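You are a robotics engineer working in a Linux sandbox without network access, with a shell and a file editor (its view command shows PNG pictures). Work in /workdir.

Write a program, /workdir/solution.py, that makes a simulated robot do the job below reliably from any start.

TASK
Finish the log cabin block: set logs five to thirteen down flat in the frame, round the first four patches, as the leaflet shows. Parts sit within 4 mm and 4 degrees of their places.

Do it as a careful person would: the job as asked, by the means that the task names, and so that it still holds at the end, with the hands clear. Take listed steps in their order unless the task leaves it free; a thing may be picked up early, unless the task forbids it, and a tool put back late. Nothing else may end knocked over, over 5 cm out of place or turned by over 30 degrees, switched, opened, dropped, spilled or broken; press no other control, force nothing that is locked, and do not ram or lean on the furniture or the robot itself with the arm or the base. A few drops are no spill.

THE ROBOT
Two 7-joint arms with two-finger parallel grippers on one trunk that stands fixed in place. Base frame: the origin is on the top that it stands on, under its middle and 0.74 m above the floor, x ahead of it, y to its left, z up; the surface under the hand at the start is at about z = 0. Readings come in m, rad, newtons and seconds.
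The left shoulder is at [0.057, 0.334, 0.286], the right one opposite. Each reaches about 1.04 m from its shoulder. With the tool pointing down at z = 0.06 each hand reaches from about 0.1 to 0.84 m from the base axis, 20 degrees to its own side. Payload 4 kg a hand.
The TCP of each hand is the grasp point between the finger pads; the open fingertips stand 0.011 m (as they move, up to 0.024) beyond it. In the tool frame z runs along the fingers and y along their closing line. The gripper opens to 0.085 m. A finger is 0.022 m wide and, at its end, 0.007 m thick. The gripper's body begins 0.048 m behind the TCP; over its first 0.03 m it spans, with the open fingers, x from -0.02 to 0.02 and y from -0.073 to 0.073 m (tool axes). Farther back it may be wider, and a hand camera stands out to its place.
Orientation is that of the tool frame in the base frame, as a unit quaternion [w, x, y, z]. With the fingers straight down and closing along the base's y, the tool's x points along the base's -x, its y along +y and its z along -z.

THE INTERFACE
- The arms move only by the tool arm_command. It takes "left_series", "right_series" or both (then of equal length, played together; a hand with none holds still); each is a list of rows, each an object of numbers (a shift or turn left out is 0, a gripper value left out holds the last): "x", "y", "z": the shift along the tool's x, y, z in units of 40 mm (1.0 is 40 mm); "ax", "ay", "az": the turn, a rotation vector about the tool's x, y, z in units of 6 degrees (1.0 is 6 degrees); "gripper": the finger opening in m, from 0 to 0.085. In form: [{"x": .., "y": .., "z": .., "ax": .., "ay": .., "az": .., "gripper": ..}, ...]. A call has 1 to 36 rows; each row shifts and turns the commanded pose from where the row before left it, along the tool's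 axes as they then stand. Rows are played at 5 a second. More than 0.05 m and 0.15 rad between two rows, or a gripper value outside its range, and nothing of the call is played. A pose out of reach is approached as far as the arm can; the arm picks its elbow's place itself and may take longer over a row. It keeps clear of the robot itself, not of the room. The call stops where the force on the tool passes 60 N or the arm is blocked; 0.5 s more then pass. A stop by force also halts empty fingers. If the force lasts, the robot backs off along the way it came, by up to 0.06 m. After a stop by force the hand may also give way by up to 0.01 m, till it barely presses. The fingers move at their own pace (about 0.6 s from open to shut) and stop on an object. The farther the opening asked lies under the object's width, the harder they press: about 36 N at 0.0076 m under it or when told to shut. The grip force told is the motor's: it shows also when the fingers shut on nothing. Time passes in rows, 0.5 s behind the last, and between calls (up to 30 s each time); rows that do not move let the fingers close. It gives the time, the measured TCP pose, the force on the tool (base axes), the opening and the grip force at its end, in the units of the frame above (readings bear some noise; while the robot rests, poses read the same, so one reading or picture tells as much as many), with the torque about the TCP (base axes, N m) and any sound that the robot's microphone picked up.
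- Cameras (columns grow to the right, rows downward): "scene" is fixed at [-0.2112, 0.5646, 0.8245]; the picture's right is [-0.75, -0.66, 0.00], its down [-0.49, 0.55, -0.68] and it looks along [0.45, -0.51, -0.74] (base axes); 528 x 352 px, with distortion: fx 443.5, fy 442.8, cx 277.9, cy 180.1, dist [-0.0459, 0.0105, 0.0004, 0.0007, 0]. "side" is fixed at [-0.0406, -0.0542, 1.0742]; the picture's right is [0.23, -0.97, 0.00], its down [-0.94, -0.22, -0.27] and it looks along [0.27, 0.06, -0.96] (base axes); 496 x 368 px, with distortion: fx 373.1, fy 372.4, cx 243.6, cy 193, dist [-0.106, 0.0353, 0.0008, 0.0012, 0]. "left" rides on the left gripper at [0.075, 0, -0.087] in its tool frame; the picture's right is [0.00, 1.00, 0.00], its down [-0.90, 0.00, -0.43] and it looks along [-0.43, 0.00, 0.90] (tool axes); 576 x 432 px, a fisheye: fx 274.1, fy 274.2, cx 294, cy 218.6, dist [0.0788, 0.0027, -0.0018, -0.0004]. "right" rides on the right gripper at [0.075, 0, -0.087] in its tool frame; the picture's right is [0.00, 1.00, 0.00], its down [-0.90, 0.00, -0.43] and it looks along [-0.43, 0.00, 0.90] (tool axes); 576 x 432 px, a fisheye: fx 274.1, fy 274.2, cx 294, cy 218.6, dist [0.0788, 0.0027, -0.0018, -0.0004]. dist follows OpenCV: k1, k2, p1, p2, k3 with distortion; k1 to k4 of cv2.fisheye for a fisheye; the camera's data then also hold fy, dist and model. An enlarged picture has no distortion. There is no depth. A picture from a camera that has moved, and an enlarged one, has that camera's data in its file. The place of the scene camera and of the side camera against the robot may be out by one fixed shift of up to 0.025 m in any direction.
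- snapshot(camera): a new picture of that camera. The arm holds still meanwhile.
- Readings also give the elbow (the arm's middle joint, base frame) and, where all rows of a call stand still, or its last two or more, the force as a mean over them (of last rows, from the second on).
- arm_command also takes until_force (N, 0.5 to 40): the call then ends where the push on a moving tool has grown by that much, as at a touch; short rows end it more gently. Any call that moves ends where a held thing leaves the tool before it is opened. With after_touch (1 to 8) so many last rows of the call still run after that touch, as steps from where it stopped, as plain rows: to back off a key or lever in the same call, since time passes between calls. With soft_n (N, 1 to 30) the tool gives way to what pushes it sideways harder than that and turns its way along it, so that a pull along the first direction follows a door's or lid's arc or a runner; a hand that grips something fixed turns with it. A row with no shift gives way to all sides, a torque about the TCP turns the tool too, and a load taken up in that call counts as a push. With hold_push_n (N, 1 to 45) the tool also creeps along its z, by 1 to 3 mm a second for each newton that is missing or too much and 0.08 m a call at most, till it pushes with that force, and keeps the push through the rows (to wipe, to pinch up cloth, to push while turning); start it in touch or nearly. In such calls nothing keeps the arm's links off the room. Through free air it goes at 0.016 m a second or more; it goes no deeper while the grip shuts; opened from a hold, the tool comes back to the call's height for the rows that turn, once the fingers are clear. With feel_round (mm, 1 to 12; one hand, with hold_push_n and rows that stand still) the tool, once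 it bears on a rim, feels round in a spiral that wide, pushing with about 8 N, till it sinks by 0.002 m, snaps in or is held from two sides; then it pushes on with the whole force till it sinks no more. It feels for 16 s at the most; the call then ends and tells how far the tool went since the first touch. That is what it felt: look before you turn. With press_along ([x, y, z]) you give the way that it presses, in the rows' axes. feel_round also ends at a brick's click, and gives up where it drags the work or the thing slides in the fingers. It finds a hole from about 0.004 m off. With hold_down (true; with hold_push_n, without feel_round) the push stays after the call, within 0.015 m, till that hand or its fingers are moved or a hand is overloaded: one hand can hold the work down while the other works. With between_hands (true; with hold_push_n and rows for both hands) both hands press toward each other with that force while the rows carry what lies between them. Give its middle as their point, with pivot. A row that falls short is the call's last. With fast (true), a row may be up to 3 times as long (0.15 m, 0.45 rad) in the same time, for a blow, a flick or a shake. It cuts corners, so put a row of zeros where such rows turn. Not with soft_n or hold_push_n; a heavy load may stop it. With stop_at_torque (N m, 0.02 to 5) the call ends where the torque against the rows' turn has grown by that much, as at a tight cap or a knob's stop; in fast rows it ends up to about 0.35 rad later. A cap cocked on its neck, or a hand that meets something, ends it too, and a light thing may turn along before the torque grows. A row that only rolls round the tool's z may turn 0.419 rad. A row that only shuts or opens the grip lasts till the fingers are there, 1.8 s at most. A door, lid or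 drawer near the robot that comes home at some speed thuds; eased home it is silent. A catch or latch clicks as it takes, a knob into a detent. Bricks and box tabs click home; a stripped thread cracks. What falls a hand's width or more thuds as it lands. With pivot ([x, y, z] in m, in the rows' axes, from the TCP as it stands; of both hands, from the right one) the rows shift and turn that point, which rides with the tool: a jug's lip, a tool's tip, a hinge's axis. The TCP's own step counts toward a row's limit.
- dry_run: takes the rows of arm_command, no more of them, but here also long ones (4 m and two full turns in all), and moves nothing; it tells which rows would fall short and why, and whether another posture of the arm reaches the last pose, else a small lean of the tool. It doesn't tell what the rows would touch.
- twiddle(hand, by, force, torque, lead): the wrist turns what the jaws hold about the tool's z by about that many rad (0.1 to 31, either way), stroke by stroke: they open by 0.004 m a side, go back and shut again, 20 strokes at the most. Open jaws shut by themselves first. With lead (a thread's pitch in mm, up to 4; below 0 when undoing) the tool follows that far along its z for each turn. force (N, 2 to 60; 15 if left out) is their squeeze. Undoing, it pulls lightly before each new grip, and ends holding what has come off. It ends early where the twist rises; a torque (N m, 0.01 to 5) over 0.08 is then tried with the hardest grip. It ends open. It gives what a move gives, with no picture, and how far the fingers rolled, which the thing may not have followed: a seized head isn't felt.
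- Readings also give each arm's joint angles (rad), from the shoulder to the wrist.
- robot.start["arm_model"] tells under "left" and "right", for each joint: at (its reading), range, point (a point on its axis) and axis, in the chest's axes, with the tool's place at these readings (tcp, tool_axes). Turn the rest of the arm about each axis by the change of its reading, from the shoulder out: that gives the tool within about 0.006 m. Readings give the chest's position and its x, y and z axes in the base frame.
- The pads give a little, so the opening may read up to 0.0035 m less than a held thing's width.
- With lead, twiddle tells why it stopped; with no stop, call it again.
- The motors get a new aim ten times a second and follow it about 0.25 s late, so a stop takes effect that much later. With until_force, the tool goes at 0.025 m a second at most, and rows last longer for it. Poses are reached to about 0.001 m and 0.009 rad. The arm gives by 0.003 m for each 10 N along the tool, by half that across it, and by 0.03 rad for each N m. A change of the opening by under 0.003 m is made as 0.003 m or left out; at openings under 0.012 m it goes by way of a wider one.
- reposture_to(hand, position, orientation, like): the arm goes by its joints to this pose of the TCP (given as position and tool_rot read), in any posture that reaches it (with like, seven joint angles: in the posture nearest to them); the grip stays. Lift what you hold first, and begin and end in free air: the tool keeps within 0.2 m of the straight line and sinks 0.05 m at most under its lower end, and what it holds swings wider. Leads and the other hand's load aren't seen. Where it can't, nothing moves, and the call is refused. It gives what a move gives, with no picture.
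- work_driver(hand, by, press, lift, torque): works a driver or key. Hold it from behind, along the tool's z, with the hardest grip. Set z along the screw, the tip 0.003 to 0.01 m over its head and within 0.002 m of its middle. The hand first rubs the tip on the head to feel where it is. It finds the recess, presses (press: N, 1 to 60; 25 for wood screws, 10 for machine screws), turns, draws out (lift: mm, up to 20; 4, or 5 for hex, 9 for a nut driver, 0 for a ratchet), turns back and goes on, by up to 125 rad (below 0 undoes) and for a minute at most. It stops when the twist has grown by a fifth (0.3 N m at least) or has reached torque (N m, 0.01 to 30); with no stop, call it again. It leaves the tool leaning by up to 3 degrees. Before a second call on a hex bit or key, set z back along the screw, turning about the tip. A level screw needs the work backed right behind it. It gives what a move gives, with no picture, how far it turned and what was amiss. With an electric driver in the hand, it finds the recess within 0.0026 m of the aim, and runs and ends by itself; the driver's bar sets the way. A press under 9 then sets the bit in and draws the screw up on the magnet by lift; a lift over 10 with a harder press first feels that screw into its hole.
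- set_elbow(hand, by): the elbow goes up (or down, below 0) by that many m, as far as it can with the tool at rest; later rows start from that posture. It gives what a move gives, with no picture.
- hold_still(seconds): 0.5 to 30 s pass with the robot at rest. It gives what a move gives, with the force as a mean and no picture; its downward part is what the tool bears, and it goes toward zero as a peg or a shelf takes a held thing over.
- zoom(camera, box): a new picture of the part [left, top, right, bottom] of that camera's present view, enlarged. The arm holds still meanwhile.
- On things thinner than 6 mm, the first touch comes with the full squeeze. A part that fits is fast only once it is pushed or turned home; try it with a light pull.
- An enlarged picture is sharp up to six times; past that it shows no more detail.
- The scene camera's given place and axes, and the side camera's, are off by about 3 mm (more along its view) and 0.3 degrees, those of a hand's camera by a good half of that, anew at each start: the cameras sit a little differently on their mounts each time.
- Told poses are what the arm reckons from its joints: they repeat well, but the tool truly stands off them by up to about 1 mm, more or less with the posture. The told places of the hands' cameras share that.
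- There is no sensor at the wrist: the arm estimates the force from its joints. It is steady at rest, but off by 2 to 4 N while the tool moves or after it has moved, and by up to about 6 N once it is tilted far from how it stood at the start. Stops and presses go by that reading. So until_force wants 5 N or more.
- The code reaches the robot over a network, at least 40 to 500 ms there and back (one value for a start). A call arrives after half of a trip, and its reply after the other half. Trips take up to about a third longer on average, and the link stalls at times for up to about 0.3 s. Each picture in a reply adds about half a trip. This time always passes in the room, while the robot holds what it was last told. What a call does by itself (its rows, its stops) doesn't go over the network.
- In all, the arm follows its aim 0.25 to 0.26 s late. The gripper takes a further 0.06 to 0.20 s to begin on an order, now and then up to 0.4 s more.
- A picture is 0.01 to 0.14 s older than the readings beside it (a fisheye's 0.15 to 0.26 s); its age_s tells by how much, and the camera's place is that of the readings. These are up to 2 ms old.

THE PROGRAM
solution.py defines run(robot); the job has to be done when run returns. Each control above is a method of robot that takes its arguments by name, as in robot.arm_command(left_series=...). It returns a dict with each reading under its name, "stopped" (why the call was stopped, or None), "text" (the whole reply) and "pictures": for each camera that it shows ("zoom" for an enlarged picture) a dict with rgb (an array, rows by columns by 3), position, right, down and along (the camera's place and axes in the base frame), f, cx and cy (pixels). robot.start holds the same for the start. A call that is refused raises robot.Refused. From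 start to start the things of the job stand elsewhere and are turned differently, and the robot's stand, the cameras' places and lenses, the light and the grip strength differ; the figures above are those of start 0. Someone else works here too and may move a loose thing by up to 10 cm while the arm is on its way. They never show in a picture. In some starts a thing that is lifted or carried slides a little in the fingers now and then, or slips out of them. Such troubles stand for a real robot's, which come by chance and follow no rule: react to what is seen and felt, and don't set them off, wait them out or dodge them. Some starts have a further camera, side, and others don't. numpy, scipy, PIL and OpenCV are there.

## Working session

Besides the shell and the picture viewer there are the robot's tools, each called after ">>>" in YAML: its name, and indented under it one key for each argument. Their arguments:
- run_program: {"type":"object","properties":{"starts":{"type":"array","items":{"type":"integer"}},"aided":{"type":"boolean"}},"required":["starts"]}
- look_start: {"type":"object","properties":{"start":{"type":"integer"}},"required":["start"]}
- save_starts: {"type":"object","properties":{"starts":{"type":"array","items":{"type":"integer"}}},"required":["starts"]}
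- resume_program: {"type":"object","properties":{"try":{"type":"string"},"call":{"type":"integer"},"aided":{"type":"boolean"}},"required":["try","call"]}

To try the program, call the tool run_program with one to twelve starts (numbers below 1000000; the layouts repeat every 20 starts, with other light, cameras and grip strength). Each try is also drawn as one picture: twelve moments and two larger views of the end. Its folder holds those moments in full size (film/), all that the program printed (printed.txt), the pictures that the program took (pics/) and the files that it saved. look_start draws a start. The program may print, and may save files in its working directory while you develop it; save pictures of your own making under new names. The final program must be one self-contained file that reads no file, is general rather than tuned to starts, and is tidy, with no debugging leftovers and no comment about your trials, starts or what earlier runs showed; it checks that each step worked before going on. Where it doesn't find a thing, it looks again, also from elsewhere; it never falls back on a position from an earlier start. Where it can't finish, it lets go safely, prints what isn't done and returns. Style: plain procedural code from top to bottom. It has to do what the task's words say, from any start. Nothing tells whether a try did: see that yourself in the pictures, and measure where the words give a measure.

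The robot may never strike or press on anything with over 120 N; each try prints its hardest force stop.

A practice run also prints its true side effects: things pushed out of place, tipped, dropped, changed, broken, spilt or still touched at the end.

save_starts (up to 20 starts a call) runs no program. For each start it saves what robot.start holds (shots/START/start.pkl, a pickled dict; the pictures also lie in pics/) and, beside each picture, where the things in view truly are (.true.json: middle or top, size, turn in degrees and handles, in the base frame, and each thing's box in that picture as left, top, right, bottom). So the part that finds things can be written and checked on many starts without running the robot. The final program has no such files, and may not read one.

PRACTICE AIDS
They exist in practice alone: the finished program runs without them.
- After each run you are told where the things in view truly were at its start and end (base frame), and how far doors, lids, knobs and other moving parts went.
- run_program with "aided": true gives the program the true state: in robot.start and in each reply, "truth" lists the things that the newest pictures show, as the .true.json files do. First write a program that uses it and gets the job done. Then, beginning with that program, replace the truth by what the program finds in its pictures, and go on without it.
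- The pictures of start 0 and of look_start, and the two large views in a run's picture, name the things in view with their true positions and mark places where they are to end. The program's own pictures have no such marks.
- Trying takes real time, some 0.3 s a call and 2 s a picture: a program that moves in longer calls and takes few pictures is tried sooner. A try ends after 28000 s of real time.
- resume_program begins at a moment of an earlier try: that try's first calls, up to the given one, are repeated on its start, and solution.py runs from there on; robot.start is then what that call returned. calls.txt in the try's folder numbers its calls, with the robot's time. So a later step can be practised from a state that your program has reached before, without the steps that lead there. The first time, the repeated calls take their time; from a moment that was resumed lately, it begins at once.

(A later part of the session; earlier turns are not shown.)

```bash
cd /workdir && cat src/b_find.py src/b_fit.py
```

```text
# ---------------------------------------------------------------- finding things on the table

def from_above(views, images, z):
    """A map of the plane at height z, each cell from the nearest view that sees it; 0 where none does."""
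    cells = np.dstack([MAP, np.full(MAP.shape[:2], z)])
    merged, nearest = np.zeros(MAP.shape[:2], np.float32), np.full(MAP.shape[:2], np.inf)
    for view, image in zip(views, images):
        pixels = project(view, cells)
        distance = norm(cells - view["camera"][:3, 3], axis=-1)
        better = (sample(view["seen"].astype(np.float32), pixels) > 0.99) & (distance < nearest)
        merged[better], nearest[better] = sample(image, pixels)[better], distance[better]
    return merged


def pattern_scores(layer, rectangles, yaw):
    """For each cell of a map, the weighted means over rectangles (x, y, half x, half y, weight) round it."""
    reach = int(max(np.hypot(abs(x) + half_x, abs(y) + half_y) for x, y, half_x, half_y, _ in rectangles) / CELL) + 1
    along, across = np.tensordot(turn(z=-yaw)[:2, :2], np.mgrid[-reach:reach + 1, -reach:reach + 1] * CELL, 1)
    kernel = 0
    for x, y, half_x, half_y, weight in rectangles:
        inside = ramp(half_x - abs(along - x), -CELL / 2, CELL / 2) * ramp(half_y - abs(across - y), -CELL / 2, CELL / 2)
        kernel = kernel + weight * inside / inside.sum()
    return cv2.filter2D(layer, -1, kernel, borderType=cv2.BORDER_CONSTANT)


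def best_match(layer, rectangles, degrees, z=0.0):
    """The best score of a pattern on a map, and its pose."""
    best = -np.inf, None
    for yaw in np.radians(degrees):
        scores = pattern_scores(layer, rectangles, yaw)
        if scores.max() > best[0]:
            best = scores.max(), flat_pose(*MAP[np.unravel_index(scores.argmax(), scores.shape)], z, yaw)
    return best


def find_frame(views, like):
    """How well the best brown ring fits (1 at most), and its rough pose at the quarter turn nearest to like."""
    layer = from_above(views, [2 * view["brown"] - 1 for view in views], RIM_Z)
    ring = []
    for distance, weight in ((0.105, -1 / 16), (0.1233, 1 / 8), (0.145, -1 / 16)):
        for side in (-1, 1):
            ring += [(side * distance, 0, 0.006, 0.1, weight), (0, side * distance, 0.1, 0.006, weight)]
    return best_match(layer, ring, np.degrees(yaw_of(like)) + np.arange(-44, 45, 2))


def find_trays(views):
    """The poses of the trays, from the outlines of their floors."""
    floors = from_above(views, [view["tray"] for view in views], TRAY_Z) > 0.5
    floors = ~grow(~grow(floors, 9), 9)
    trays = []
    for outline in cv2.findContours(floors.astype(np.uint8), cv2.RETR_EXTERNAL, cv2.CHAIN_APPROX_SIMPLE)[0]:
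        corners = cv2.boxPoints(cv2.minAreaRect(outline))[:, ::-1] * CELL + MAP[0, 0]
        short, long = sorted([corners[1] - corners[0], corners[2] - corners[1]], key=norm)
        if norm([norm(short), norm(long)] - 2 * (np.array(TRAY_HALF) - TRAY_WALL)) < 0.04:
            trays.append(flat_pose(*corners.mean(axis=0), 0, np.arctan2(short[1], short[0])))
    return trays


def find_leaflet(views):
    """The middle of the leaflet's lower edge, x toward its back. None if unseen."""
    layer = from_above(views, [1 - 2 * np.maximum(view["table"], view["tray"]) for view in views], 0)
    half = LEAFLET_WIDTH / 2
    edge = [(0.012, 0, 0.012, half, 0.3), (-0.009, 0, 0.009, half, -0.3)]
    for side in (-1, 1):
        edge += [(0.012, side * (half - 0.015), 0.012, 0.015, 0.1), (0.012, side * (half + 0.015), 0.012, 0.015, -0.1)]
    score, leaflet = best_match(layer * (MAP[..., 0] > 0.35), edge, range(-24, 25, 2))
    return leaflet if score > 0.45 else None


def find_walls(views):
    """The x of the back wall and the y of the right wall, where the table ends."""
    table = MAP[~grow(from_above(views, [view["table"] for view in views], 0) < 0.8, 2)]
    return np.percentile(table[:, 0], 99.9), np.percentile(table[:, 1], 0.1)


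def log_evidence(job, view, number):
    """For each pixel, +1 where only a loose log explains its colour, -1 where this log cannot be."""
    colour = LOGS[number][0]
    alike = [(pose, half_size(other)) for other, pose in known_logs(job, number).items() if LOGS[other][0] == colour]
    if colour == "red":
        alike.append((job["frame"] @ shift(-0.0159, 0.0159, TOP_Z), np.array([0.0346, 0.0346, 0.001])))
    else:
        alike.append((job["frame"] @ shift(z=RIM_Z), np.array([RIM_INNER, RIM_INNER, 0.008])))
    slope = np.arctan2(LEAFLET_HEIGHT, LEAFLET_DEPTH)
    alike.append((job["leaflet"] @ turn(y=-slope) @ shift(0.165), np.array([0.165, LEAFLET_WIDTH / 2, 0.003])))
    evidence = 2 * view[colour] - 1
    evidence = np.where(covered_by(view, cloth_boxes(job, number)), np.maximum(evidence, 0), evidence)
    return np.where(grow(covered_by(view, alike), 1), np.minimum(evidence, 0), evidence) * view["seen"]


def find_log(job, views, number):
    """How well the best bar of a log's colour and length fits (1 at most), and its rough pose."""
    layer = from_above(views, [log_evidence(job, view, number) for view in views], 0.02)
    half = LOGS[number][1] / 2
    bar = [(0, 0, half, 0.009, 0.2)]
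    for side in (-1, 1):
        bar += [(side * (half - 0.012), 0, 0.008, 0.009, 0.15), (side * (half + 0.014), 0, 0.008, 0.009, -0.15),
                (0, side * 0.028, half, 0.005, -0.1)]
    return best_match(layer, bar, range(0, 180, 4), z=0.014)


# ---------------------------------------------------------------- measuring the frame

def frame_marks():
    """Points on the frame's outer printed lines and on its rim's edge, their outward normals, and which are lines."""
    marks = [(transform(turn(z=quarter * np.pi / 2), [distance, along, z]), turn(z=quarter * np.pi / 2)[:3, 0], is_line)
             for distance, reach, z, is_line in ((OUTER_LINE, 0.076, FLOOR_Z, True), (RIM_OUTER, 0.12, RIM_Z, False))
             for quarter in range(4) for along in np.linspace(-reach, reach, 31)]
    return map(np.array, zip(*marks))


def match_marks(view, camera, frame, boxes, reach):
    """The marks that a view shows within reach pixels of where they are due, with their pixels and normals."""
    points, outward, is_line = frame_marks()
    pixels = project(view, transform(frame, points), camera)
    along = project(view, transform(frame, points + 0.001 * np.cross(outward, [0, 0, 1])), camera) - pixels
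    normals = along[:, ::-1] * [1, -1] / norm(along, axis=1, keepdims=True)
    offsets = np.arange(-reach - 3, reach + 3.1, 0.25)
    profiles = sample(view["tones"], pixels[:, None] + normals[:, None] * offsets[:, None])
    light, brownness = profiles[..., 2], profiles[..., 0] + profiles[..., 1]
    ridge = np.minimum(light[:, :-24], light[:, 24:]) - light[:, 12:-12]
    step = (brownness[:, 8:-16] - brownness[:, 16:-8]) / 3
    response = np.where(is_line[:, None], ridge, step)
    peak = response.argmax(axis=1)
    found = pixels + normals * offsets[12 + peak, None]
    free = view["seen"] & ~grow(covered_by(view, boxes), 3)
    facing_away = np.sum((transform(inv(frame), camera[:3, 3]) - points) * outward, axis=1) < 0
    due = (sample(free.astype(np.float32), pixels[None])[0] > 0.99) & (is_line | facing_away)
    good = due & (response.max(axis=1) > 0.05) & (peak > 0) & (peak < response.shape[1] - 1)
    return points[good], found[good], normals[good], points[due]


def fit_frame(views, frame, boxes, mount_spread=1e-6):
    """Fits the frame's marks in views from one hand, and the camera's mount too if it is given room.

    Gives the frame, the change to the mount and the share of marks that agree (the lesser of x and y).
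    """
    spread = np.r_[0.02, 0.02, 0.0005, 0.002, 0.002, 0.1, np.full(3, mount_spread), np.full(3, 1.7 * mount_spread)]
    unknowns = np.zeros(12)

    def poses(values):
        return moved(frame, (values * spread)[:6]), moved(np.eye(4), (values * spread)[6:])

    def misses(values):
        pose, mount = poses(values)
        gaps = [np.sum((project(view, transform(pose, points), view["camera"] @ mount) - found) * normals, axis=1)
                for view, (points, found, normals, _) in zip(views, matches) if len(points)]
        gaps = np.concatenate([[], *gaps])
        return np.r_[gaps / (1 + (8 * gaps / reach) ** 2) ** 0.4, 2 * values]

    for reach in (14, 7, 3, 2):
        pose, mount = poses(unknowns)
        matches = [match_marks(view, view["camera"] @ mount, pose, boxes, reach) for view in views]
        fit = least_squares(misses, unknowns, max_nfev=20)
        unknowns = fit.x
    agree = np.vstack([match[0] for match in matches])[abs(fit.fun[:-12]) < 0.32]
    due = np.vstack([match[3] for match in matches])
    counts = [np.bincount(abs(points[:, :2]).argmax(axis=1), minlength=2) for points in (agree, due)]
    return *poses(unknowns), min(counts[0] / np.maximum(counts[1], 12))


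def with_pink_patch_toward_y(view, frame, mount):
    """The frame at the quarter turn at which the patch with the pink leaves lies toward its y."""
    patch = [[x, y, TOP_Z] for x in np.linspace(-0.047, 0.015, 32) for y in np.linspace(0.025, 0.047, 12)]

    def pattern(pose):
        return sample(view["tones"], project(view, transform(pose, [patch]), view["camera"] @ mount))[..., 0].std()

    return max((frame @ turn(z=quarter * np.pi / 2) for quarter in range(4)), key=pattern)


# ---------------------------------------------------------------- measuring a log

def outline_fields(job, view, number):
    """Two images that score a log's outline in a view.

    The flow of the first out of an outline is the sum of the colour evidence inside it.
    The second holds the direction and strength of edges, and where the view is clear.
    """
    shape = 640, 768
    spectrum = np.fft.fft2(log_evidence(job, view, number), shape)
    waves = np.meshgrid(*(2 * np.pi * np.fft.fftfreq(size) for size in shape[::-1]))
    squared = np.maximum(waves[0] ** 2 + waves[1] ** 2, 1e-12)
    flow = [np.fft.ifft2(-1j * wave * spectrum / squared).real + spectrum[0, 0].real / spectrum.size * place / 2
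            for wave, place in zip(waves, np.indices(shape)[::-1])]
    across, down = (cv2.Sobel(view["tones"] * np.float32([0.7, 0.7, 1]), -1, *order) / 8 for order in ((1, 0), (0, 1)))
    tensor = np.dstack([(a * b).sum(axis=-1) for a, b in ((across, across), (across, down), (down, down))])
    strength = blur(tensor[..., 0] + tensor[..., 2], 3) + P_[5] ** 2
    return np.dstack(flow).astype(np.float32), np.dstack([tensor / strength[..., None], view["seen"]])


def outline_scores(view, fields, edges, poses):
    """For each pose of a log, the colour evidence inside its outline plus the support of its edges."""
    middles, extents, faces_a, faces_b = edges
    axes, origins = poses[:, :3, :3], poses[:, None, :3, 3]
    to_eye = (view["camera"][:3, 3] - origins) @ axes - middles
    facing_a, facing_b = (np.sum(to_eye * faces, axis=-1) / norm(to_eye, axis=-1) for faces in (faces_a, faces_b))
    start, end = (project(view, (middles + side * extents) @ axes.swapaxes(1, 2) + origins) for side in (-0.5, 0.5))
    pixels, normal_x, normal_y = (start + end) / 2, (end - start)[..., 1], (start - end)[..., 0]
    flow = sample(fields[0], np.clip(pixels, 0, [767, 639]))
    inside = (flow[..., 0] * normal_x + flow[..., 1] * normal_y) * (1.0 * (facing_b > 0) - (facing_a > 0))
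    xx, xy, yy, seen = sample(fields[1], pixels).transpose(2, 0, 1)
    support = np.sqrt(np.maximum(xx * normal_x ** 2 + 2 * xy * normal_x * normal_y + yy * normal_y ** 2, 0))
    support = (support - P_[0] * np.hypot(normal_x, normal_y)) * seen * ramp(np.maximum(facing_a, facing_b), P_[1], P_[2])
    return np.sum(inside + P_[3] * support, axis=1)


def height_map(boxes, centre):
    """The tops of boxes round a point, at a pixel a millimetre."""
    heights = np.zeros((500, 500), np.float32)
    for pose, half in sorted(boxes, key=lambda box: box[0][2, 3] + box[1][2]):
        corners = transform(pose, CORNERS * (half - [0.0015, 0.0015, 0]))
        outline = (corners[:, :2] - centre) * 1000 + 250
        cv2.fillConvexPoly(heights, cv2.convexHull(outline.round().astype(np.int32)), corners[:, 2].max())
    return heights


def fit_log(views, fields, number, guess, spread, supports=None):
    """The best score of a log's pose near a guess, and that pose.

    Spread holds how far it may be off: along, across, up, and in roll, pitch and yaw.
    With supports, a list of boxes, the log lies on them or on the table.
    """
    edges = box_edges(half_size(number) - P_[4], 0.005)
    level = levelled(guess)
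    heights = height_map(supports or [], guess[:2, 3])
    random = np.random.default_rng(0)

    def poses_for(steps):
        poses = np.tile(np.eye(4), (len(steps), 1, 1))
        poses[:, :3, 3] = (steps * spread)[:, :3]
        poses[:, :3, :3] = Rotation.from_euler("xyz", (steps * spread)[:, 3:]).as_matrix()
        poses = level @ poses @ inv(level) @ guess
        if supports:
            points = edges[0] @ poses[:, :3, :3].swapaxes(1, 2) + poses[:, None, :3, 3]
            under = sample(heights, (points[..., :2] - guess[:2, 3]) * 1000 + 250)
            poses[:, 2, 3] += (under - points[..., 2]).max(axis=1) + abs(steps[:, 2]) * spread[2] + P_[4]
        return poses

    def scores_for(steps):
        poses = poses_for(steps)
        fit = sum(outline_scores(view, field, edges, poses) for view, field in zip(views, fields))
        return fit - 10 * np.sum(steps ** 2, axis=1)

    count = int(np.clip(spread[0] * spread[1] * 6e6, 300, 3000))
    steps = random.normal(size=(count, 6)) * random.uniform(0.2, 1.2, (count, 1))
    scores = scores_for(steps)
    for size in np.geomspace(0.3, 0.003, 18):
        best = np.argsort(-scores)[:20]
        a, b, c = steps[random.choice(best, (3, 120))]
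        new = a + 0.7 * (b - c) + size * random.normal(size=a.shape) * random.uniform(size=a.shape) ** 2
        steps, scores = np.vstack([steps[best], new]), np.r_[scores[best], scores_for(new)]
    return scores.max(), poses_for(steps)[scores.argmax()]


def log_shows(job, views, number, pose):
    """How well the views bear a log's pose out: the share of its colour inside, and the support of its edges."""
    inside = [view[LOGS[number][0]][covered_by(view, [(pose, half_size(number) * [1, 1, 0.01] - [0.002, 0.002, 0])]) & view["seen"]] for view in views]
    edges = box_edges(half_size(number) - P_[4], 0.005)
    support = length = 0
    for view in views:
        flow, tensor = outline_fields(job, view, number)
        support += outline_scores(view, (0 * flow, tensor), edges, pose[None])[0]
        length -= outline_scores(view, (0 * flow, tensor * np.float32([0, 0, 0, 1])), edges, pose[None])[0]
    return np.concatenate([[0], *inside]).mean(), support / max(length, 100)


def resting_fits(job, views, number, guess, reach):
    fields = [outline_fields(job, view, number) for view in views]
    level, supports = levelled(guess), other_boxes(job, number)
    flat = np.array([reach, reach, 0, 0, 0, 12 * reach])
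    return [fit_log(views, fields, number, start, spread, supports) for start, spread in (
        (level, flat), (level @ turn(x=np.pi / 2), flat), (level, flat + [0, 0, 0.001, 0.35, 0.1, 0]))]


def resting_pose(job, views, number, guess, reach):
    """The pose of a log that lies within about reach of a guess: flat, on its side or leaning. None if unseen."""
    fits = resting_fits(job, views, number, guess, reach)
    pose = fits[np.argmax(np.array([score for score, _ in fits]) - [0, 100, 400])][1]
    return same_way(pose, levelled(guess)) if log_is_there(job, views, number, pose) else None


def log_is_there(job, views, number, pose):
    colour, support = log_shows(job, views, number, pose)
    return colour > 0.75 and support > 0.12
```

```bash
cd /workdir && cat src/c_plan.py src/d_move.py
```

```text
# ---------------------------------------------------------------- reach and clearance

def wrist_of(tool):
    return transform(tool, [0, 0, -WRIST])


def wrist_twist(hand, tool):
    """How far the camera's side is turned from pointing away from the shoulder."""
    x, y, _ = wrist_of(tool) - SHOULDERS[hand]
    return wrap(yaw_of(tool) - np.arctan2(y, x))


def joints_for(hand, tool, near=np.zeros(7)):
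    """The elbow-up joint angles for a tool pose that lie nearest to near, or None."""
    side = SIDES[hand]
    wrist = wrist_of(tool) - SHOULDERS[hand]
    span = norm(wrist)
    bend = (span ** 2 - UPPER_ARM ** 2 - FOREARM ** 2) / (2 * UPPER_ARM * FOREARM)
    if abs(bend) >= 1:
        return None
    elbow = np.arccos(bend)
    bearing = np.arctan2(wrist[1], wrist[0])
    lean = np.arccos(wrist[2] / span) - np.arctan2(FOREARM * np.sin(elbow), UPPER_ARM + FOREARM * bend)
    rest = turn(y=-lean - elbow) @ turn(z=-bearing) @ tool @ turn(z=np.pi)
    roll, tilt = np.arctan2(rest[1, 2], rest[0, 2]), np.arccos(np.clip(rest[2, 2], -1, 1))
    spin = yaw_of(turn(y=-tilt) @ turn(z=-roll) @ rest)
    options = [near + wrap(np.array([-side * bearing, lean, 0, elbow, side * a, b, side * c]) - near)
               for a, b, c in ((roll, tilt, spin), (roll + np.pi, -tilt, spin + np.pi))]
    joints = min(options, key=lambda option: abs(option[4] - near[4]))
    return joints if np.all((joints > JOINT_LOW) & (joints < JOINT_HIGH)) else None


def link_spheres(hand, tool, elbow):
    """Spheres that stand for the hand and the forearm."""
    forearm = np.linspace(wrist_of(tool), elbow, 5)[1:]
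    return (np.vstack([transform(tool, HAND_SPHERES[:, :3]), forearm]),
            np.r_[HAND_SPHERES[:, 3], np.full(len(forearm), 0.05)])


def room_distance(job, points):
    """The distance of points from the leaflet, the walls, the trunk and the arms' feet."""
    x, y, z = points.T
    depth, across, _ = transform(inv(job["leaflet"]), points).T
    over_face = (z * LEAFLET_DEPTH - depth * LEAFLET_HEIGHT) / np.hypot(LEAFLET_DEPTH, LEAFLET_HEIGHT)
    over = np.maximum(over_face, z - LEAFLET_HEIGHT)
    beside = np.abs(across) - LEAFLET_WIDTH / 2
    leaflet = np.hypot(np.maximum(over, 0), np.maximum(beside, 0)) + np.minimum(np.maximum(over, beside), 0)
    back, right = job["walls"]
    pole = np.hypot(x + 0.24 * (z - 0.11), y) - 0.02
    bracket = box_distance(points, shift(-0.015, 0, 0.104), [0.094, 0.023, 0.012])
    posts = [np.hypot(np.hypot(x - top[0], y - top[1]), np.maximum(z - top[2], 0)) - 0.05
             for top in ([0, 0, 0.06], *SHOULDERS.values())]
    return np.min([leaflet, back - x, y - right, pole, bracket, *posts], axis=0)


def clearance(job, hand, tool, joints):
    """How far the hand and forearm stay from the room and from the other arm."""
    bearing, lean = -SIDES[hand] * joints[0], joints[1]
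    elbow = SHOULDERS[hand] + transform(turn(z=bearing) @ turn(y=lean), [0, 0, UPPER_ARM])
    points, radii = link_spheres(hand, tool, elbow)
    other = other_hand(hand)
    other_elbow = np.array(job["reading"][other + "_elbow"])
    other_points, other_radii = link_spheres(other, job["aim"][other], other_elbow)
    other_points = np.vstack([other_points, np.linspace(SHOULDERS[other], other_elbow, 7)])
    other_radii = np.r_[other_radii, np.full(7, 0.055)]
    to_other = (norm(points[:, None] - other_points, axis=-1) - other_radii).min(axis=1) - 0.015
    return np.min(np.minimum(room_distance(job, points), to_other) - radii)


def path_clearance(job, hand, path):
    """The least clearance along a path of tool poses; -1 where the arm cannot follow it.

    A wrist that is nearly wound up counts as little clearance too.
    """
    least, joints = 1.0, np.zeros(7)
    for tool in path:
        joints = joints_for(hand, tool, joints)
        if joints is None:
            return -1.0
        least = min(least, clearance(job, hand, tool, joints), 0.05 * (3.25 - abs(joints[6])))
    return least


def sweep(hand, start, end, bulge=0.0, lead=0.0, rise=0.0):
    """A path on which the wrist swings round the shoulder.

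    It bulges outward and rises by so much; with lead it swings early, or late if below 0.
    """
    ends = []
    for tool in (start, end):
        x, y, z = wrist_of(tool) - SHOULDERS[hand]
        bearing = np.arctan2(y, x)
        ends.append(np.array([np.hypot(x, y), bearing, z, bearing + wrist_twist(hand, tool)]))
    change = ends[1] - ends[0]
    detour = np.array([bulge, lead * change[1], rise, lead * change[3]])
    tilt = rotation_vector(inv(start) @ turn(z=-change[3]) @ end)
    path = []
    for part in np.linspace(0, 1, 13):
        radius, bearing, z, yaw = ends[0] + part * change + 4 * part * (1 - part) * detour
        tool = turn(z=yaw - ends[0][3]) @ start @ turn(*(part * tilt))
        tool[:3, 3] = SHOULDERS[hand] + [radius * np.cos(bearing), radius * np.sin(bearing), z] + WRIST * tool[:3, 2]
        path.append(tool)
    return path


def carry_path(job, hand, number, grip, start, end):
    """The clearest low way for a held log from one tool pose to another, and its clearance."""
    outline = np.array(list(itertools.product(np.linspace(-1, 1, 5), (-1, 1), (-1, 1)))) * half_size(number)

    def room_on(path):
        swept = np.vstack([transform(tool @ inv(grip), outline) for tool in path])
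        return min(path_clearance(job, hand, path), room_distance(job, swept).min())

    enough = min(0.03, room_on([start]), room_on([end])) - 0.003
    best = None, -1.0
    for rise, lead, bulge in itertools.product((0, 0.06), (0, -0.25, 0.25), (0, -0.06, 0.06, -0.12)):
        if best[1] >= enough:
            break
        path = sweep(hand, start, end, bulge, lead, rise)
        room = room_on(path) - 0.2 * rise
        if room > best[1]:
            best = path, room
    return best


# ---------------------------------------------------------------- choosing a grip

def on_side(log):
    return abs(log[2, 1]) > abs(log[2, 2])


def fingertip_points(tool, opening):
    return transform(tool, [[x * FINGER_WIDTH / 2, side * (opening / 2 + y * FINGER_THICKNESS), fingertip(opening)]
                            for x in (-1, 0, 1) for y in (0, 1) for side in (-1, 1)])


def finger_room(job, number, tool, opening):
    """How far the open fingertips stay from the table and from all things but one log."""
    points = fingertip_points(tool, opening)
    return min(points[:, 2].min(), *(box_distance(points, *box).min() for box in other_boxes(job, number)))


def grip_choices(number, log):
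    """All grips across a log with its near end in the camera's view, the soundest first.

    A grip is the tool's pose in the log's axes. A deep one holds best; pitch about the
    closing line brings logs near an arm's foot into reach.
    """
    half = half_size(number)[0]
    width, height = (HEIGHT, WIDTH) if on_side(log) else (WIDTH, HEIGHT)
    upright = turn(x=-np.pi / 2 * np.sign(roll_of(log)) * on_side(log))
    choices = []
    for offset, degrees, depth in itertools.product(np.arange(-0.08, 0.081, 0.01), range(-30, 41, 5), (0.0125, 0.0065)):
        pitch = np.radians(degrees)
        tips = height / 2 - depth + FINGER_WIDTH / 2 * abs(np.sin(pitch))
        grip = hand_down(offset, 0, tips, 0) @ turn(y=pitch) @ shift(z=-fingertip(width))
        near_end = transform(inv(grip @ CAMERA_MOUNT), [half, 0, height / 2])
        if abs(offset) < 0.7 * half and -near_end[1] < 0.86 * near_end[2] and (depth > 0.01 or abs(degrees) <= 15):
            cost = (offset / 0.025) ** 2 + abs(offset) / 0.03 + (degrees / 18) ** 2 + abs(degrees) / 15
            cost += max(-degrees, 0) / 15 + 6 * (depth < 0.01)
            choices += [(cost, upright @ turn(z=facing) @ grip) for facing in (0, np.pi)]
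    return sorted(choices, key=lambda choice: choice[0])


def taking_pose(log, grip):
    """The tool's pose to take a log. It leans sideways only so far; the jaws right the log by the rest."""
    roll = wrap(roll_of(log), np.pi / 2)
    return log @ turn(x=np.clip(roll, -0.35, 0.35) - roll) @ grip


def lifted_pose(log):
    """A log's pose at carrying height, level on the face that it lies on."""
    return at_height(levelled(log), CARRY_Z) @ turn(x=roll_of(log) - wrap(roll_of(log), np.pi / 2))


def plan_transfer(job, number, goal):
    """The best hand, grip and opening to take a log to a goal, or None if no hand can get there.

    Its "fingers" is the room that they have beside the log; with none, the log has to be freed first.
    """
    log = job["logs"][number]
    width = HEIGHT if on_side(log) else WIDTH
    best, best_cost = None, np.inf
    for grip_cost, grip in grip_choices(number, log):
        if grip_cost >= best_cost:
            break
        take, lifted = taking_pose(log, grip), lifted_pose(log) @ grip
        fingers, opening = max((min(finger_room(job, number, take, width + gap), 0.003) - loss, width + gap)
                               for gap, loss in ((0.012, 0), (0.006, 0.001)))
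        grip_cost += 1500 * (0.003 - fingers) if fingers > 0 else 30
        for hand in SIDES:
            if grip_cost >= best_cost or any(hand == used and norm(take - tool) < 0.012 for used, tool in job["barred"]):
                continue
            take_room = path_clearance(job, hand, [take, lifted, shift(z=0.09) @ take])
            for end_for_end in (np.eye(4), turn(z=np.pi)) if take_room > 0.004 else ():
                put = goal @ end_for_end @ grip
                over = shift(z=CARRY_Z - goal[2, 3]) @ put
                room = min(take_room, path_clearance(job, hand, [put, shift(z=0.04) @ over]))
                reach = max(norm(wrist_of(tool) - SHOULDERS[hand]) for tool in (take, over))
                twist = abs(wrist_twist(hand, over) - wrist_twist(hand, take))
                cost = grip_cost + 12 * max(reach - 0.55, 0) + 0.2 * twist ** 2
                if room < 0.004 or cost >= best_cost:
                    continue
                room = min(room, carry_path(job, hand, number, grip, lifted, over)[1])
                cost += 150 * max(0.025 - room, 0)
                if room >= 0.004 and cost < best_cost:
                    best_cost = cost
                    best = dict(hand=hand, grip=grip, width=width, opening=opening, fingers=fingers,
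                                end_for_end=end_for_end)
    return best


# ---------------------------------------------------------------- moving

def other_hand(hand):
    return "left" if hand == "right" else "right"


def measured_tool(job, hand):
    w, x, y, z = job["reading"][hand + "_tool_rot"]
    pose = shift(*job["reading"][hand + "_position"])
    pose[:3, :3] = Rotation.from_quat([x, y, z, w]).as_matrix()
    return pose


def rows_through(start, path, step):
    """The rows that take the tool through a path in straight pieces."""
    rows, pose = [], start
    for goal in path:
        travel, rotation = goal[:3, 3] - pose[:3, 3], rotation_vector(inv(pose) @ goal)
        count = int(max(norm(travel) / step, norm(rotation) / 0.12)) + 1
        for _ in range(count):
            numbers = np.r_[pose[:3, :3].T @ travel / 0.04, rotation / np.radians(6)] / count
            rows.append(dict(zip(("x", "y", "z", "ax", "ay", "az"), numbers.tolist())))
            pose = shift(*travel / count) @ pose @ turn(*rotation / count)
    return rows


def move(job, hand, path, step=0.025, **options):
    """Moves the tool through a path; tells whether it arrived."""
    rows = rows_through(job["aim"][hand], path, step)
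    for first in range(0, len(rows), 36):
        job["reading"] = job["robot"].arm_command(**{hand + "_series": rows[first:first + 36]}, **options)
        if job["reading"]["stopped"] or "out of reach" in job["reading"]["text"]:
            break
    tool = measured_tool(job, hand)
    arrived = not job["reading"]["stopped"] and norm(tool[:3, 3] - path[-1][:3, 3]) < 0.004
    job["aim"][hand] = path[-1] if arrived else tool
    return arrived


def set_opening(job, hand, opening):
    job["reading"] = job["robot"].arm_command(**{hand + "_series": [{"gripper": opening}]})


def holds(job, hand, width):
    return abs(job["reading"][hand + "_width"] - width) < 0.004 and job["reading"][hand + "_grasp_force"] > 8


def reposture(job, hand, tool, may_split=True):
    """Goes by the joints into the elbow-up posture at a tool pose; tells whether it arrived."""
    x, y, z, w = Rotation.from_matrix(tool[:3, :3]).as_quat()
    like = np.clip(joints_for(hand, tool), -3.04, 3.04)
    try:
        job["reading"] = job["robot"].reposture_to(
            hand=hand, position=tool[:3, 3].tolist(), orientation=[w, x, y, z], like=like.tolist())
    except job["robot"].Refused:
        halfway = at_height(sweep(hand, job["aim"][hand], tool)[6], 0.34)
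        return (may_split and path_clearance(job, hand, [halfway]) > 0
                and reposture(job, hand, halfway, False) and reposture(job, hand, tool, False))
    arrived = not job["reading"]["stopped"] and norm(measured_tool(job, hand)[:3, 3] - tool[:3, 3]) < 0.004
    job["aim"][hand] = tool if arrived else measured_tool(job, hand)
    return arrived


def poses_above(job, hand, tool):
    """The clear poses straight above a tool pose, the highest first."""
    column = [at_height(tool, z) for z in (0.3, 0.25, 0.2, 0.16, 0.13) if z > tool[2, 3]] + [tool]
    return [pose for index, pose in enumerate(column) if path_clearance(job, hand, column[index:]) > 0]


def rise(job, hand):
    """Lifts the hand straight up out of the things on the table."""
    tool = job["aim"][hand]
    if tool[2, 3] < 0.24 and job["leaflet"] is not None:
        goal = [*poses_above(job, hand, tool), at_height(tool, max(tool[2, 3], 0.15))][0]
        move(job, hand, [goal], step=0.035)


def park(job, hand):
    """Takes the hand high over its own half of the table, from where its camera sees all of it."""
    side = SIDES[hand]
    tool = hand_down(0.34, 0.3 * side, 0.5, side * np.pi / 2)
    if norm(job["aim"][hand] - tool) > 0.01:
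        rise(job, hand)
        if not reposture(job, hand, tool):
            raise Trouble(f"the {hand} hand did not get back up")
        set_opening(job, hand, WIDE_OPEN)


def go_to(job, hand, tool):
    """Brings the empty hand to a tool pose above the things on the table; tells whether it arrived."""
    park(job, other_hand(hand))
    start = job["aim"][hand]
    near = norm(start[:3, 3] - tool[:3, 3]) < 0.12 and norm(rotation_vector(inv(start) @ tool)) < 0.6
    if near and path_clearance(job, hand, sweep(hand, start, tool)) > 0:
        return move(job, hand, [at_height(start, max(start[2, 3], tool[2, 3])), tool])
    rise(job, hand)
    for above in poses_above(job, hand, tool):
        if reposture(job, hand, above):
            return above is tool or move(job, hand, [tool], step=0.035)
    return False
```

```bash
cd /workdir && cat src/e_main.py
```

```text
# ---------------------------------------------------------------- taking stock

def note_frame(job, rough):
    """Takes a rough pose of the frame only if it shows that the frame has been moved."""
    if job["frame"] is None or mismatch(job["frame"], rough, np.array([RIM_OUTER, RIM_OUTER, 0])) > 0.012:
        job["frame"] = rough


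def take_stock(job, views):
    """Finds the frame, the leaflet, the trays and the loose logs; tells whether the first two were seen."""
    score, frame = find_frame(views, np.eye(4) if job["frame"] is None else job["frame"])
    leaflet = find_leaflet(views)
    if score < 0.5 or leaflet is None:
        return False
    note_frame(job, frame)
    job.update(leaflet=leaflet, walls=find_walls(views), trays=find_trays(views), logs={})
    matches = [(*find_log(job, views, number), number) for number in LOGS if number not in job["laid"]]
    for score, pose, number in sorted(matches, key=lambda match: -match[0]):
        taken = any(box_distance(pose[:3, 3], other, half_size(n)) < 0.005 for n, other in job["logs"].items())
        if score > (0.8 if len(views) == 2 else 0.55) and not taken:
            fields = [outline_fields(job, view, number) for view in views]
            spread = np.array([0.004, 0.004, 0, 0, 0, 0.07])
            job["logs"][number] = fit_log(views, fields, number, pose, spread, other_boxes(job, number))[1]
    return True


def survey(job, number):
    """Looks over the table from above, and from more places until a log is found."""
    for hand in SIDES:
        park(job, hand)
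    views = [look(job, hand) for hand in SIDES]
    for x, y, z, yaw in ((0.25, 0.12, 0.36, 0), (0.42, 0.44, 0.42, 1.2), (None, None, None, None)):
        if take_stock(job, views) and number in job["logs"]:
            return
        for hand, side in SIDES.items():
            if x and reposture(job, hand, hand_down(x, side * y, z, side * yaw)):
                views.append(look(job, hand))
            park(job, hand)
    raise Trouble(f"log {number}, the frame or the leaflet was not found")


def calibrate(job, hand):
    """Measures how a hand's camera sits on its mount, from views of the frame from three sides."""
    for _ in range(3):
        views = []
        for quarter in (-1, 0, 1):
            column = [hand_down(*job["frame"][:2, 3], z, SIDES[hand] * quarter * np.pi / 2) for z in (0.19, 0.25, 0.32)]
            clear = [tool for tool in column if path_clearance(job, hand, [tool]) > 0.01]
            if clear and go_to(job, hand, clear[0]):
                views.append(look(job, hand))
        if len(views) > 1:
            frame, mount, share = fit_frame(views, job["frame"], [], mount_spread=0.002)
            if share > 0.8:
                job["mount"][hand] = job["mount"][hand] @ mount
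                job["frame"] = with_pink_patch_toward_y(views[0], at_height(levelled(frame), 0), mount)
                return
        survey(job, min(LOGS))
    raise Trouble(f"the {hand} camera did not get a steady view of the frame")


def track_frame(job, views, boxes):
    """Measures the frame in close views from one hand; tells whether it was seen well."""
    score, rough = find_frame(views, job["frame"])
    if score < 0.25:
        return False
    note_frame(job, rough)
    frame, _, share = fit_frame(views, job["frame"], cloth_boxes(job, None) + boxes)
    if share > 0.45:
        job["frame"] = at_height(levelled(frame), 0)
    return share > 0.45


def inspect(job, hand, number, guess, reach):
    """Measures a log under the raised hand from two sides. Where it is not seen, its pose is forgotten."""
    middle, views = job["aim"][hand], []
    set_opening(job, hand, WIDE_OPEN)
    for side in (-1, 1):
        tools = [at_height(middle @ shift(y=side * step), middle[2, 3]) for step in (0.045, 0.03, 0.015)]
        move(job, hand, [next((tool for tool in tools if path_clearance(job, hand, [tool]) > 0.005), middle)])
        views.append(look(job, hand))
    job["logs"].pop(number, None)
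    if norm(guess[:2, 3] - job["frame"][:2, 3]) < 0.2:
        track_frame(job, views, [(guess, half_size(number))])
    pose = resting_pose(job, views, number, guess, reach)
    if pose is None and reach < 0.02:
        pose = resting_pose(job, views, number, guess, 0.025)
    if pose is not None:
        job["logs"][number] = pose


# ---------------------------------------------------------------- taking a log

def in_place(job, number):
    log, place = job["logs"].get(number), place_of(job["frame"], number)
    return log is not None and mismatch(same_way(log, place), place, half_size(number)) < 0.003


def leans(log):
    return abs(log[2, 2]) < 0.9995


def free_spots(job, number):
    """Clear spots on the trays or the table for a log to lie flat, the nearest first."""
    log, boxes = job["logs"][number], other_boxes(job, number)
    outline = np.mgrid[-1:1:15j, -1:1:7j, 0:1].reshape(3, -1).T * (half_size(number) + [0.012, 0.04, 0])
    spots = []
    for x, y, z, yaw in itertools.product(np.arange(0.2, 0.5, 0.03), np.arange(-0.45, 0.46, 0.03), (0, TRAY_Z),
                                          [yaw_of(pose) for pose in (log, log @ turn(z=np.pi / 2))]):
        points = transform(flat_pose(x, y, z + 0.002, yaw), outline)
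        gaps = np.min([box_distance(points, *box) for box in boxes], axis=0)
        if gaps.min() > 0 and (z == 0 or gaps.max() < 0.003) and room_distance(job, points).min() > 0.03:
            spots.append(flat_pose(x, y, z + HEIGHT / 2, yaw))
    return sorted(spots, key=lambda spot: mismatch(spot, levelled(log), half_size(number)))


def make_plan(job, number):
    """A transfer to the log's place or, for a log on its side, to a spot where it is tipped over."""
    goals = [place_of(job["frame"], number)]
    if on_side(job["logs"][number]):
        tipped = shift(z=0.011) @ turn(x=np.sign(roll_of(job["logs"][number])) * np.radians(50))
        goals = [spot @ tipped for spot in free_spots(job, number)[:12]]
    for goal in goals:
        plan = plan_transfer(job, number, goal)
        if plan:
            return {**plan, "goal": goal}
    job["logs"].pop(number)
    raise Trouble(f"no hand can take log {number} where it lies")


def approach(job, number):
    """Brings a hand over a log and measures the log, until the plan suits how it lies."""
    for _ in range(4):
        expected, plan = job["logs"][number], make_plan(job, number)
        hand, tool = plan["hand"], taking_pose(expected, plan["grip"])
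        if not go_to(job, hand, shift(z=0.09) @ tool):
            job["barred"].append((hand, tool))
            raise Trouble(f"the hand did not get over log {number}")
        set_opening(job, hand, plan["opening"])
        log = None if leans(expected) else resting_pose(job, [look(job, hand)], number, expected, 0.008)
        if log is None or leans(log):
            inspect(job, hand, number, expected, 0.008)
            if number not in job["logs"]:
                raise Trouble(f"log {number} is not where it was")
            log = same_way(job["logs"][number], expected)
        job["logs"][number] = log
        change = mismatch(expected, log, half_size(number))
        room = finger_room(job, number, taking_pose(log, plan["grip"]), plan["opening"])
        if change < 0.004 and room > plan["fingers"] - 0.001 or change < 0.015 and room > 0.002:
            return plan
    raise Trouble(f"log {number} did not lie still")


def grasp(job, number, plan):
    """Looks once more from close by, then takes the log and lifts it."""
    hand, log = plan["hand"], job["logs"][number]
    move(job, hand, [shift(z=0.09) @ taking_pose(log, plan["grip"])])
    set_opening(job, hand, plan["opening"])
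    move(job, hand, [shift(z=0.025) @ taking_pose(log, plan["grip"])])
    view = look(job, hand)
    spread = np.array([0.002, 0.002, 0, 0, 0, 0.02])
    again = fit_log([view], [outline_fields(job, view, number)], number, log, spread)[1]
    if mismatch(log, again, half_size(number)) > 0.004 or not log_is_there(job, [view], number, again):
        raise Trouble(f"log {number} was moved")
    tool = taking_pose(again, plan["grip"])
    move(job, hand, [tool @ shift(z=-0.018), tool], step=0.005, until_force=8)
    if norm(measured_tool(job, hand)[:3, 3] - tool[:3, 3]) > 0.0025:
        job["barred"].append((hand, tool))
        raise Trouble(f"the fingers met something beside log {number}")
    set_opening(job, hand, plan["width"] - 0.011)
    if not holds(job, hand, plan["width"]):
        job["barred"].append((hand, tool))
        raise Trouble(f"the fingers did not close on log {number}")
    del job["logs"][number]
    path = [shift(z=0.015) @ tool, lifted_pose(again) @ plan["grip"]]
    if not move(job, hand, path, step=0.012) or not holds(job, hand, plan["width"]):
        raise Trouble(f"log {number} did not come up")


def grip_seen(job, view, number, grip):
    """The grip as a view shows it, if the log sits clearly otherwise in the fingers than thought."""
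    tool, fields = job["aim"][view["hand"]], [outline_fields(job, view, number)]
    thought = tool @ inv(grip)
    score, seen = fit_log([view], fields, number, thought, np.array([0.002, 0, 0.002, 0, 0.03, 0]))
    before = outline_scores(view, fields[0], box_edges(half_size(number) - P_[4], 0.005), thought[None])[0]
    return inv(seen) @ tool if score > before + 500 else grip


# ---------------------------------------------------------------- setting a log down

def carry(job, number, plan, goal):
    """Carries the held log to above a goal."""
    hand = plan["hand"]
    over = shift(z=CARRY_Z - goal[2, 3]) @ goal @ plan["end_for_end"] @ plan["grip"]
    path, room = carry_path(job, hand, number, plan["grip"], job["aim"][hand], over)
    if room <= 0:
        raise Trouble(f"there is no clear way for log {number}")
    for part in (path[1:7], path[7:]):
        if not move(job, hand, part) or not holds(job, hand, plan["width"]):
            raise Trouble(f"log {number} did not get to its place")
        if abs(job["reading"][hand + "_joint angles"][2]) > 0.35:
            job["reading"] = job["robot"].set_elbow(hand=hand, by=0.2)


def line_up(job, number, plan):
    """Brings the held log over its place and looks, until the frame is seen well and stands still."""
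    hand, lift = plan["hand"], 0.0
    carry(job, number, plan, place_of(job["frame"], number))
    for _ in range(8):
        view, before = look(job, hand), place_of(job["frame"], number)
        if not holds(job, hand, WIDTH):
            raise Trouble(f"log {number} slipped out")
        plan["grip"] = grip_seen(job, view, number, plan["grip"])
        held = job["aim"][hand] @ inv(plan["grip"]), half_size(number) + 0.002
        if not track_frame(job, [view], [held]):
            lift = min(lift + 0.03, 0.09)
            if not move(job, hand, [shift(z=CARRY_Z + lift - held[0][2, 3]) @ job["aim"][hand]]):
                break
            score, rough = find_frame([view, look(job, other_hand(hand))], job["frame"])
            if score > 0.35:
                note_frame(job, rough)
        elif mismatch(before, place_of(job["frame"], number), half_size(number)) < 0.0025:
            return
        if mismatch(before, place_of(job["frame"], number), half_size(number)) > 0.012:
            carry(job, number, plan, place_of(job["frame"], number))
    raise Trouble(f"log {number} could not be lined up with its place")


def set_in(job, number, plan):
    """Lowers the log beside its neighbour till the fingertips are just above the block, and lets it sink in."""
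    hand, place = plan["hand"], place_of(job["frame"], number)
    tool = place @ plan["end_for_end"] @ plan["grip"]
    tool = shift(z=TOP_Z + 0.001 - fingertip_points(tool, WIDTH)[:, 2].min()) @ tool
    outward = place[:3, 1]
    if not move(job, hand, [shift(*0.0012 * outward + [0, 0, 0.012]) @ tool], step=0.012, until_force=12):
        raise Trouble(f"log {number} did not get down to its place")
    move(job, hand, [shift(*0.001 * outward) @ tool, shift(*-0.0002 * outward) @ tool], step=0.003, until_force=8)
    set_opening(job, hand, WIDTH + 0.003)
    set_opening(job, hand, WIDTH + 0.012)


def tip_over(job, number, plan):
    """Sets a log that was taken on its side down on its edge, leaning so that it falls flat."""
    hand = plan["hand"]
    carry(job, number, plan, plan["goal"])
    move(job, hand, [plan["goal"] @ plan["end_for_end"] @ plan["grip"]], step=0.006, until_force=10)
    set_opening(job, hand, HEIGHT + 0.012)
    move(job, hand, [job["aim"][hand] @ shift(z=-0.04)], step=0.012)
    move(job, hand, [lifted_pose(job["aim"][hand] @ inv(plan["grip"])) @ plan["grip"]])


def let_go(job, hand):
    """Sets down what the hand still holds, opens it, and raises it."""
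    tool = job["aim"][hand]
    if holds(job, hand, WIDTH) or holds(job, hand, HEIGHT):
        move(job, hand, [at_height(tool, 0.028)], step=0.005, until_force=8)
        set_opening(job, hand, job["reading"][hand + "_width"] + 0.01)
    if tool[2, 3] < 0.13:
        move(job, hand, [at_height(job["aim"][hand], 0.145)])


def work_on(job, number):
    """One go at getting a log to its place, ending with a look at where it lies."""
    if number not in job["logs"]:
        survey(job, number)
    plan = approach(job, number)
    hand, reach = plan["hand"], 0.004
    if in_place(job, number):
        return
    if plan["fingers"] <= 0:
        return slide(job, number, hand)
    try:
        grasp(job, number, plan)
        if plan["width"] == HEIGHT:
            tip_over(job, number, plan)
            reach = 0.02
        else:
            plan["grip"] = grip_seen(job, look(job, hand), number, plan["grip"])
            line_up(job, number, plan)
            set_in(job, number, plan)
    except Trouble as trouble:
        print(trouble)
        reach = 0.02
    guess = job["logs"].get(number, job["aim"][hand] @ inv(plan["grip"]))
    let_go(job, hand)
    inspect(job, hand, number, guess, reach)


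def slide(job, number, hand):
    raise Trouble("no room")


def run(robot):
    job = dict(robot=robot, reading=robot.start, table={}, mount={hand: np.eye(4) for hand in SIDES},
               frame=None, leaflet=None, logs={}, laid=[], barred=[])
    job["aim"] = {hand: measured_tool(job, hand) for hand in SIDES}
    try:
        survey(job, min(LOGS))
        for hand in SIDES:
            calibrate(job, hand)
        for number in LOGS:
            job["barred"] = []
            job["logs"].pop(number, None)
            for _ in range(10):
                try:
                    work_on(job, number)
                except Trouble as trouble:
                    print(trouble)
                if in_place(job, number):
                    break
            else:
                raise Trouble(f"log {number} did not get into its place")
            del job["logs"][number]
            job["laid"].append(number)
        for hand in SIDES:
            park(job, hand)
    except Trouble as trouble:
        print(f"Stopped: {trouble}. Not laid: logs {[number for number in LOGS if number not in job['laid']]}.")
```

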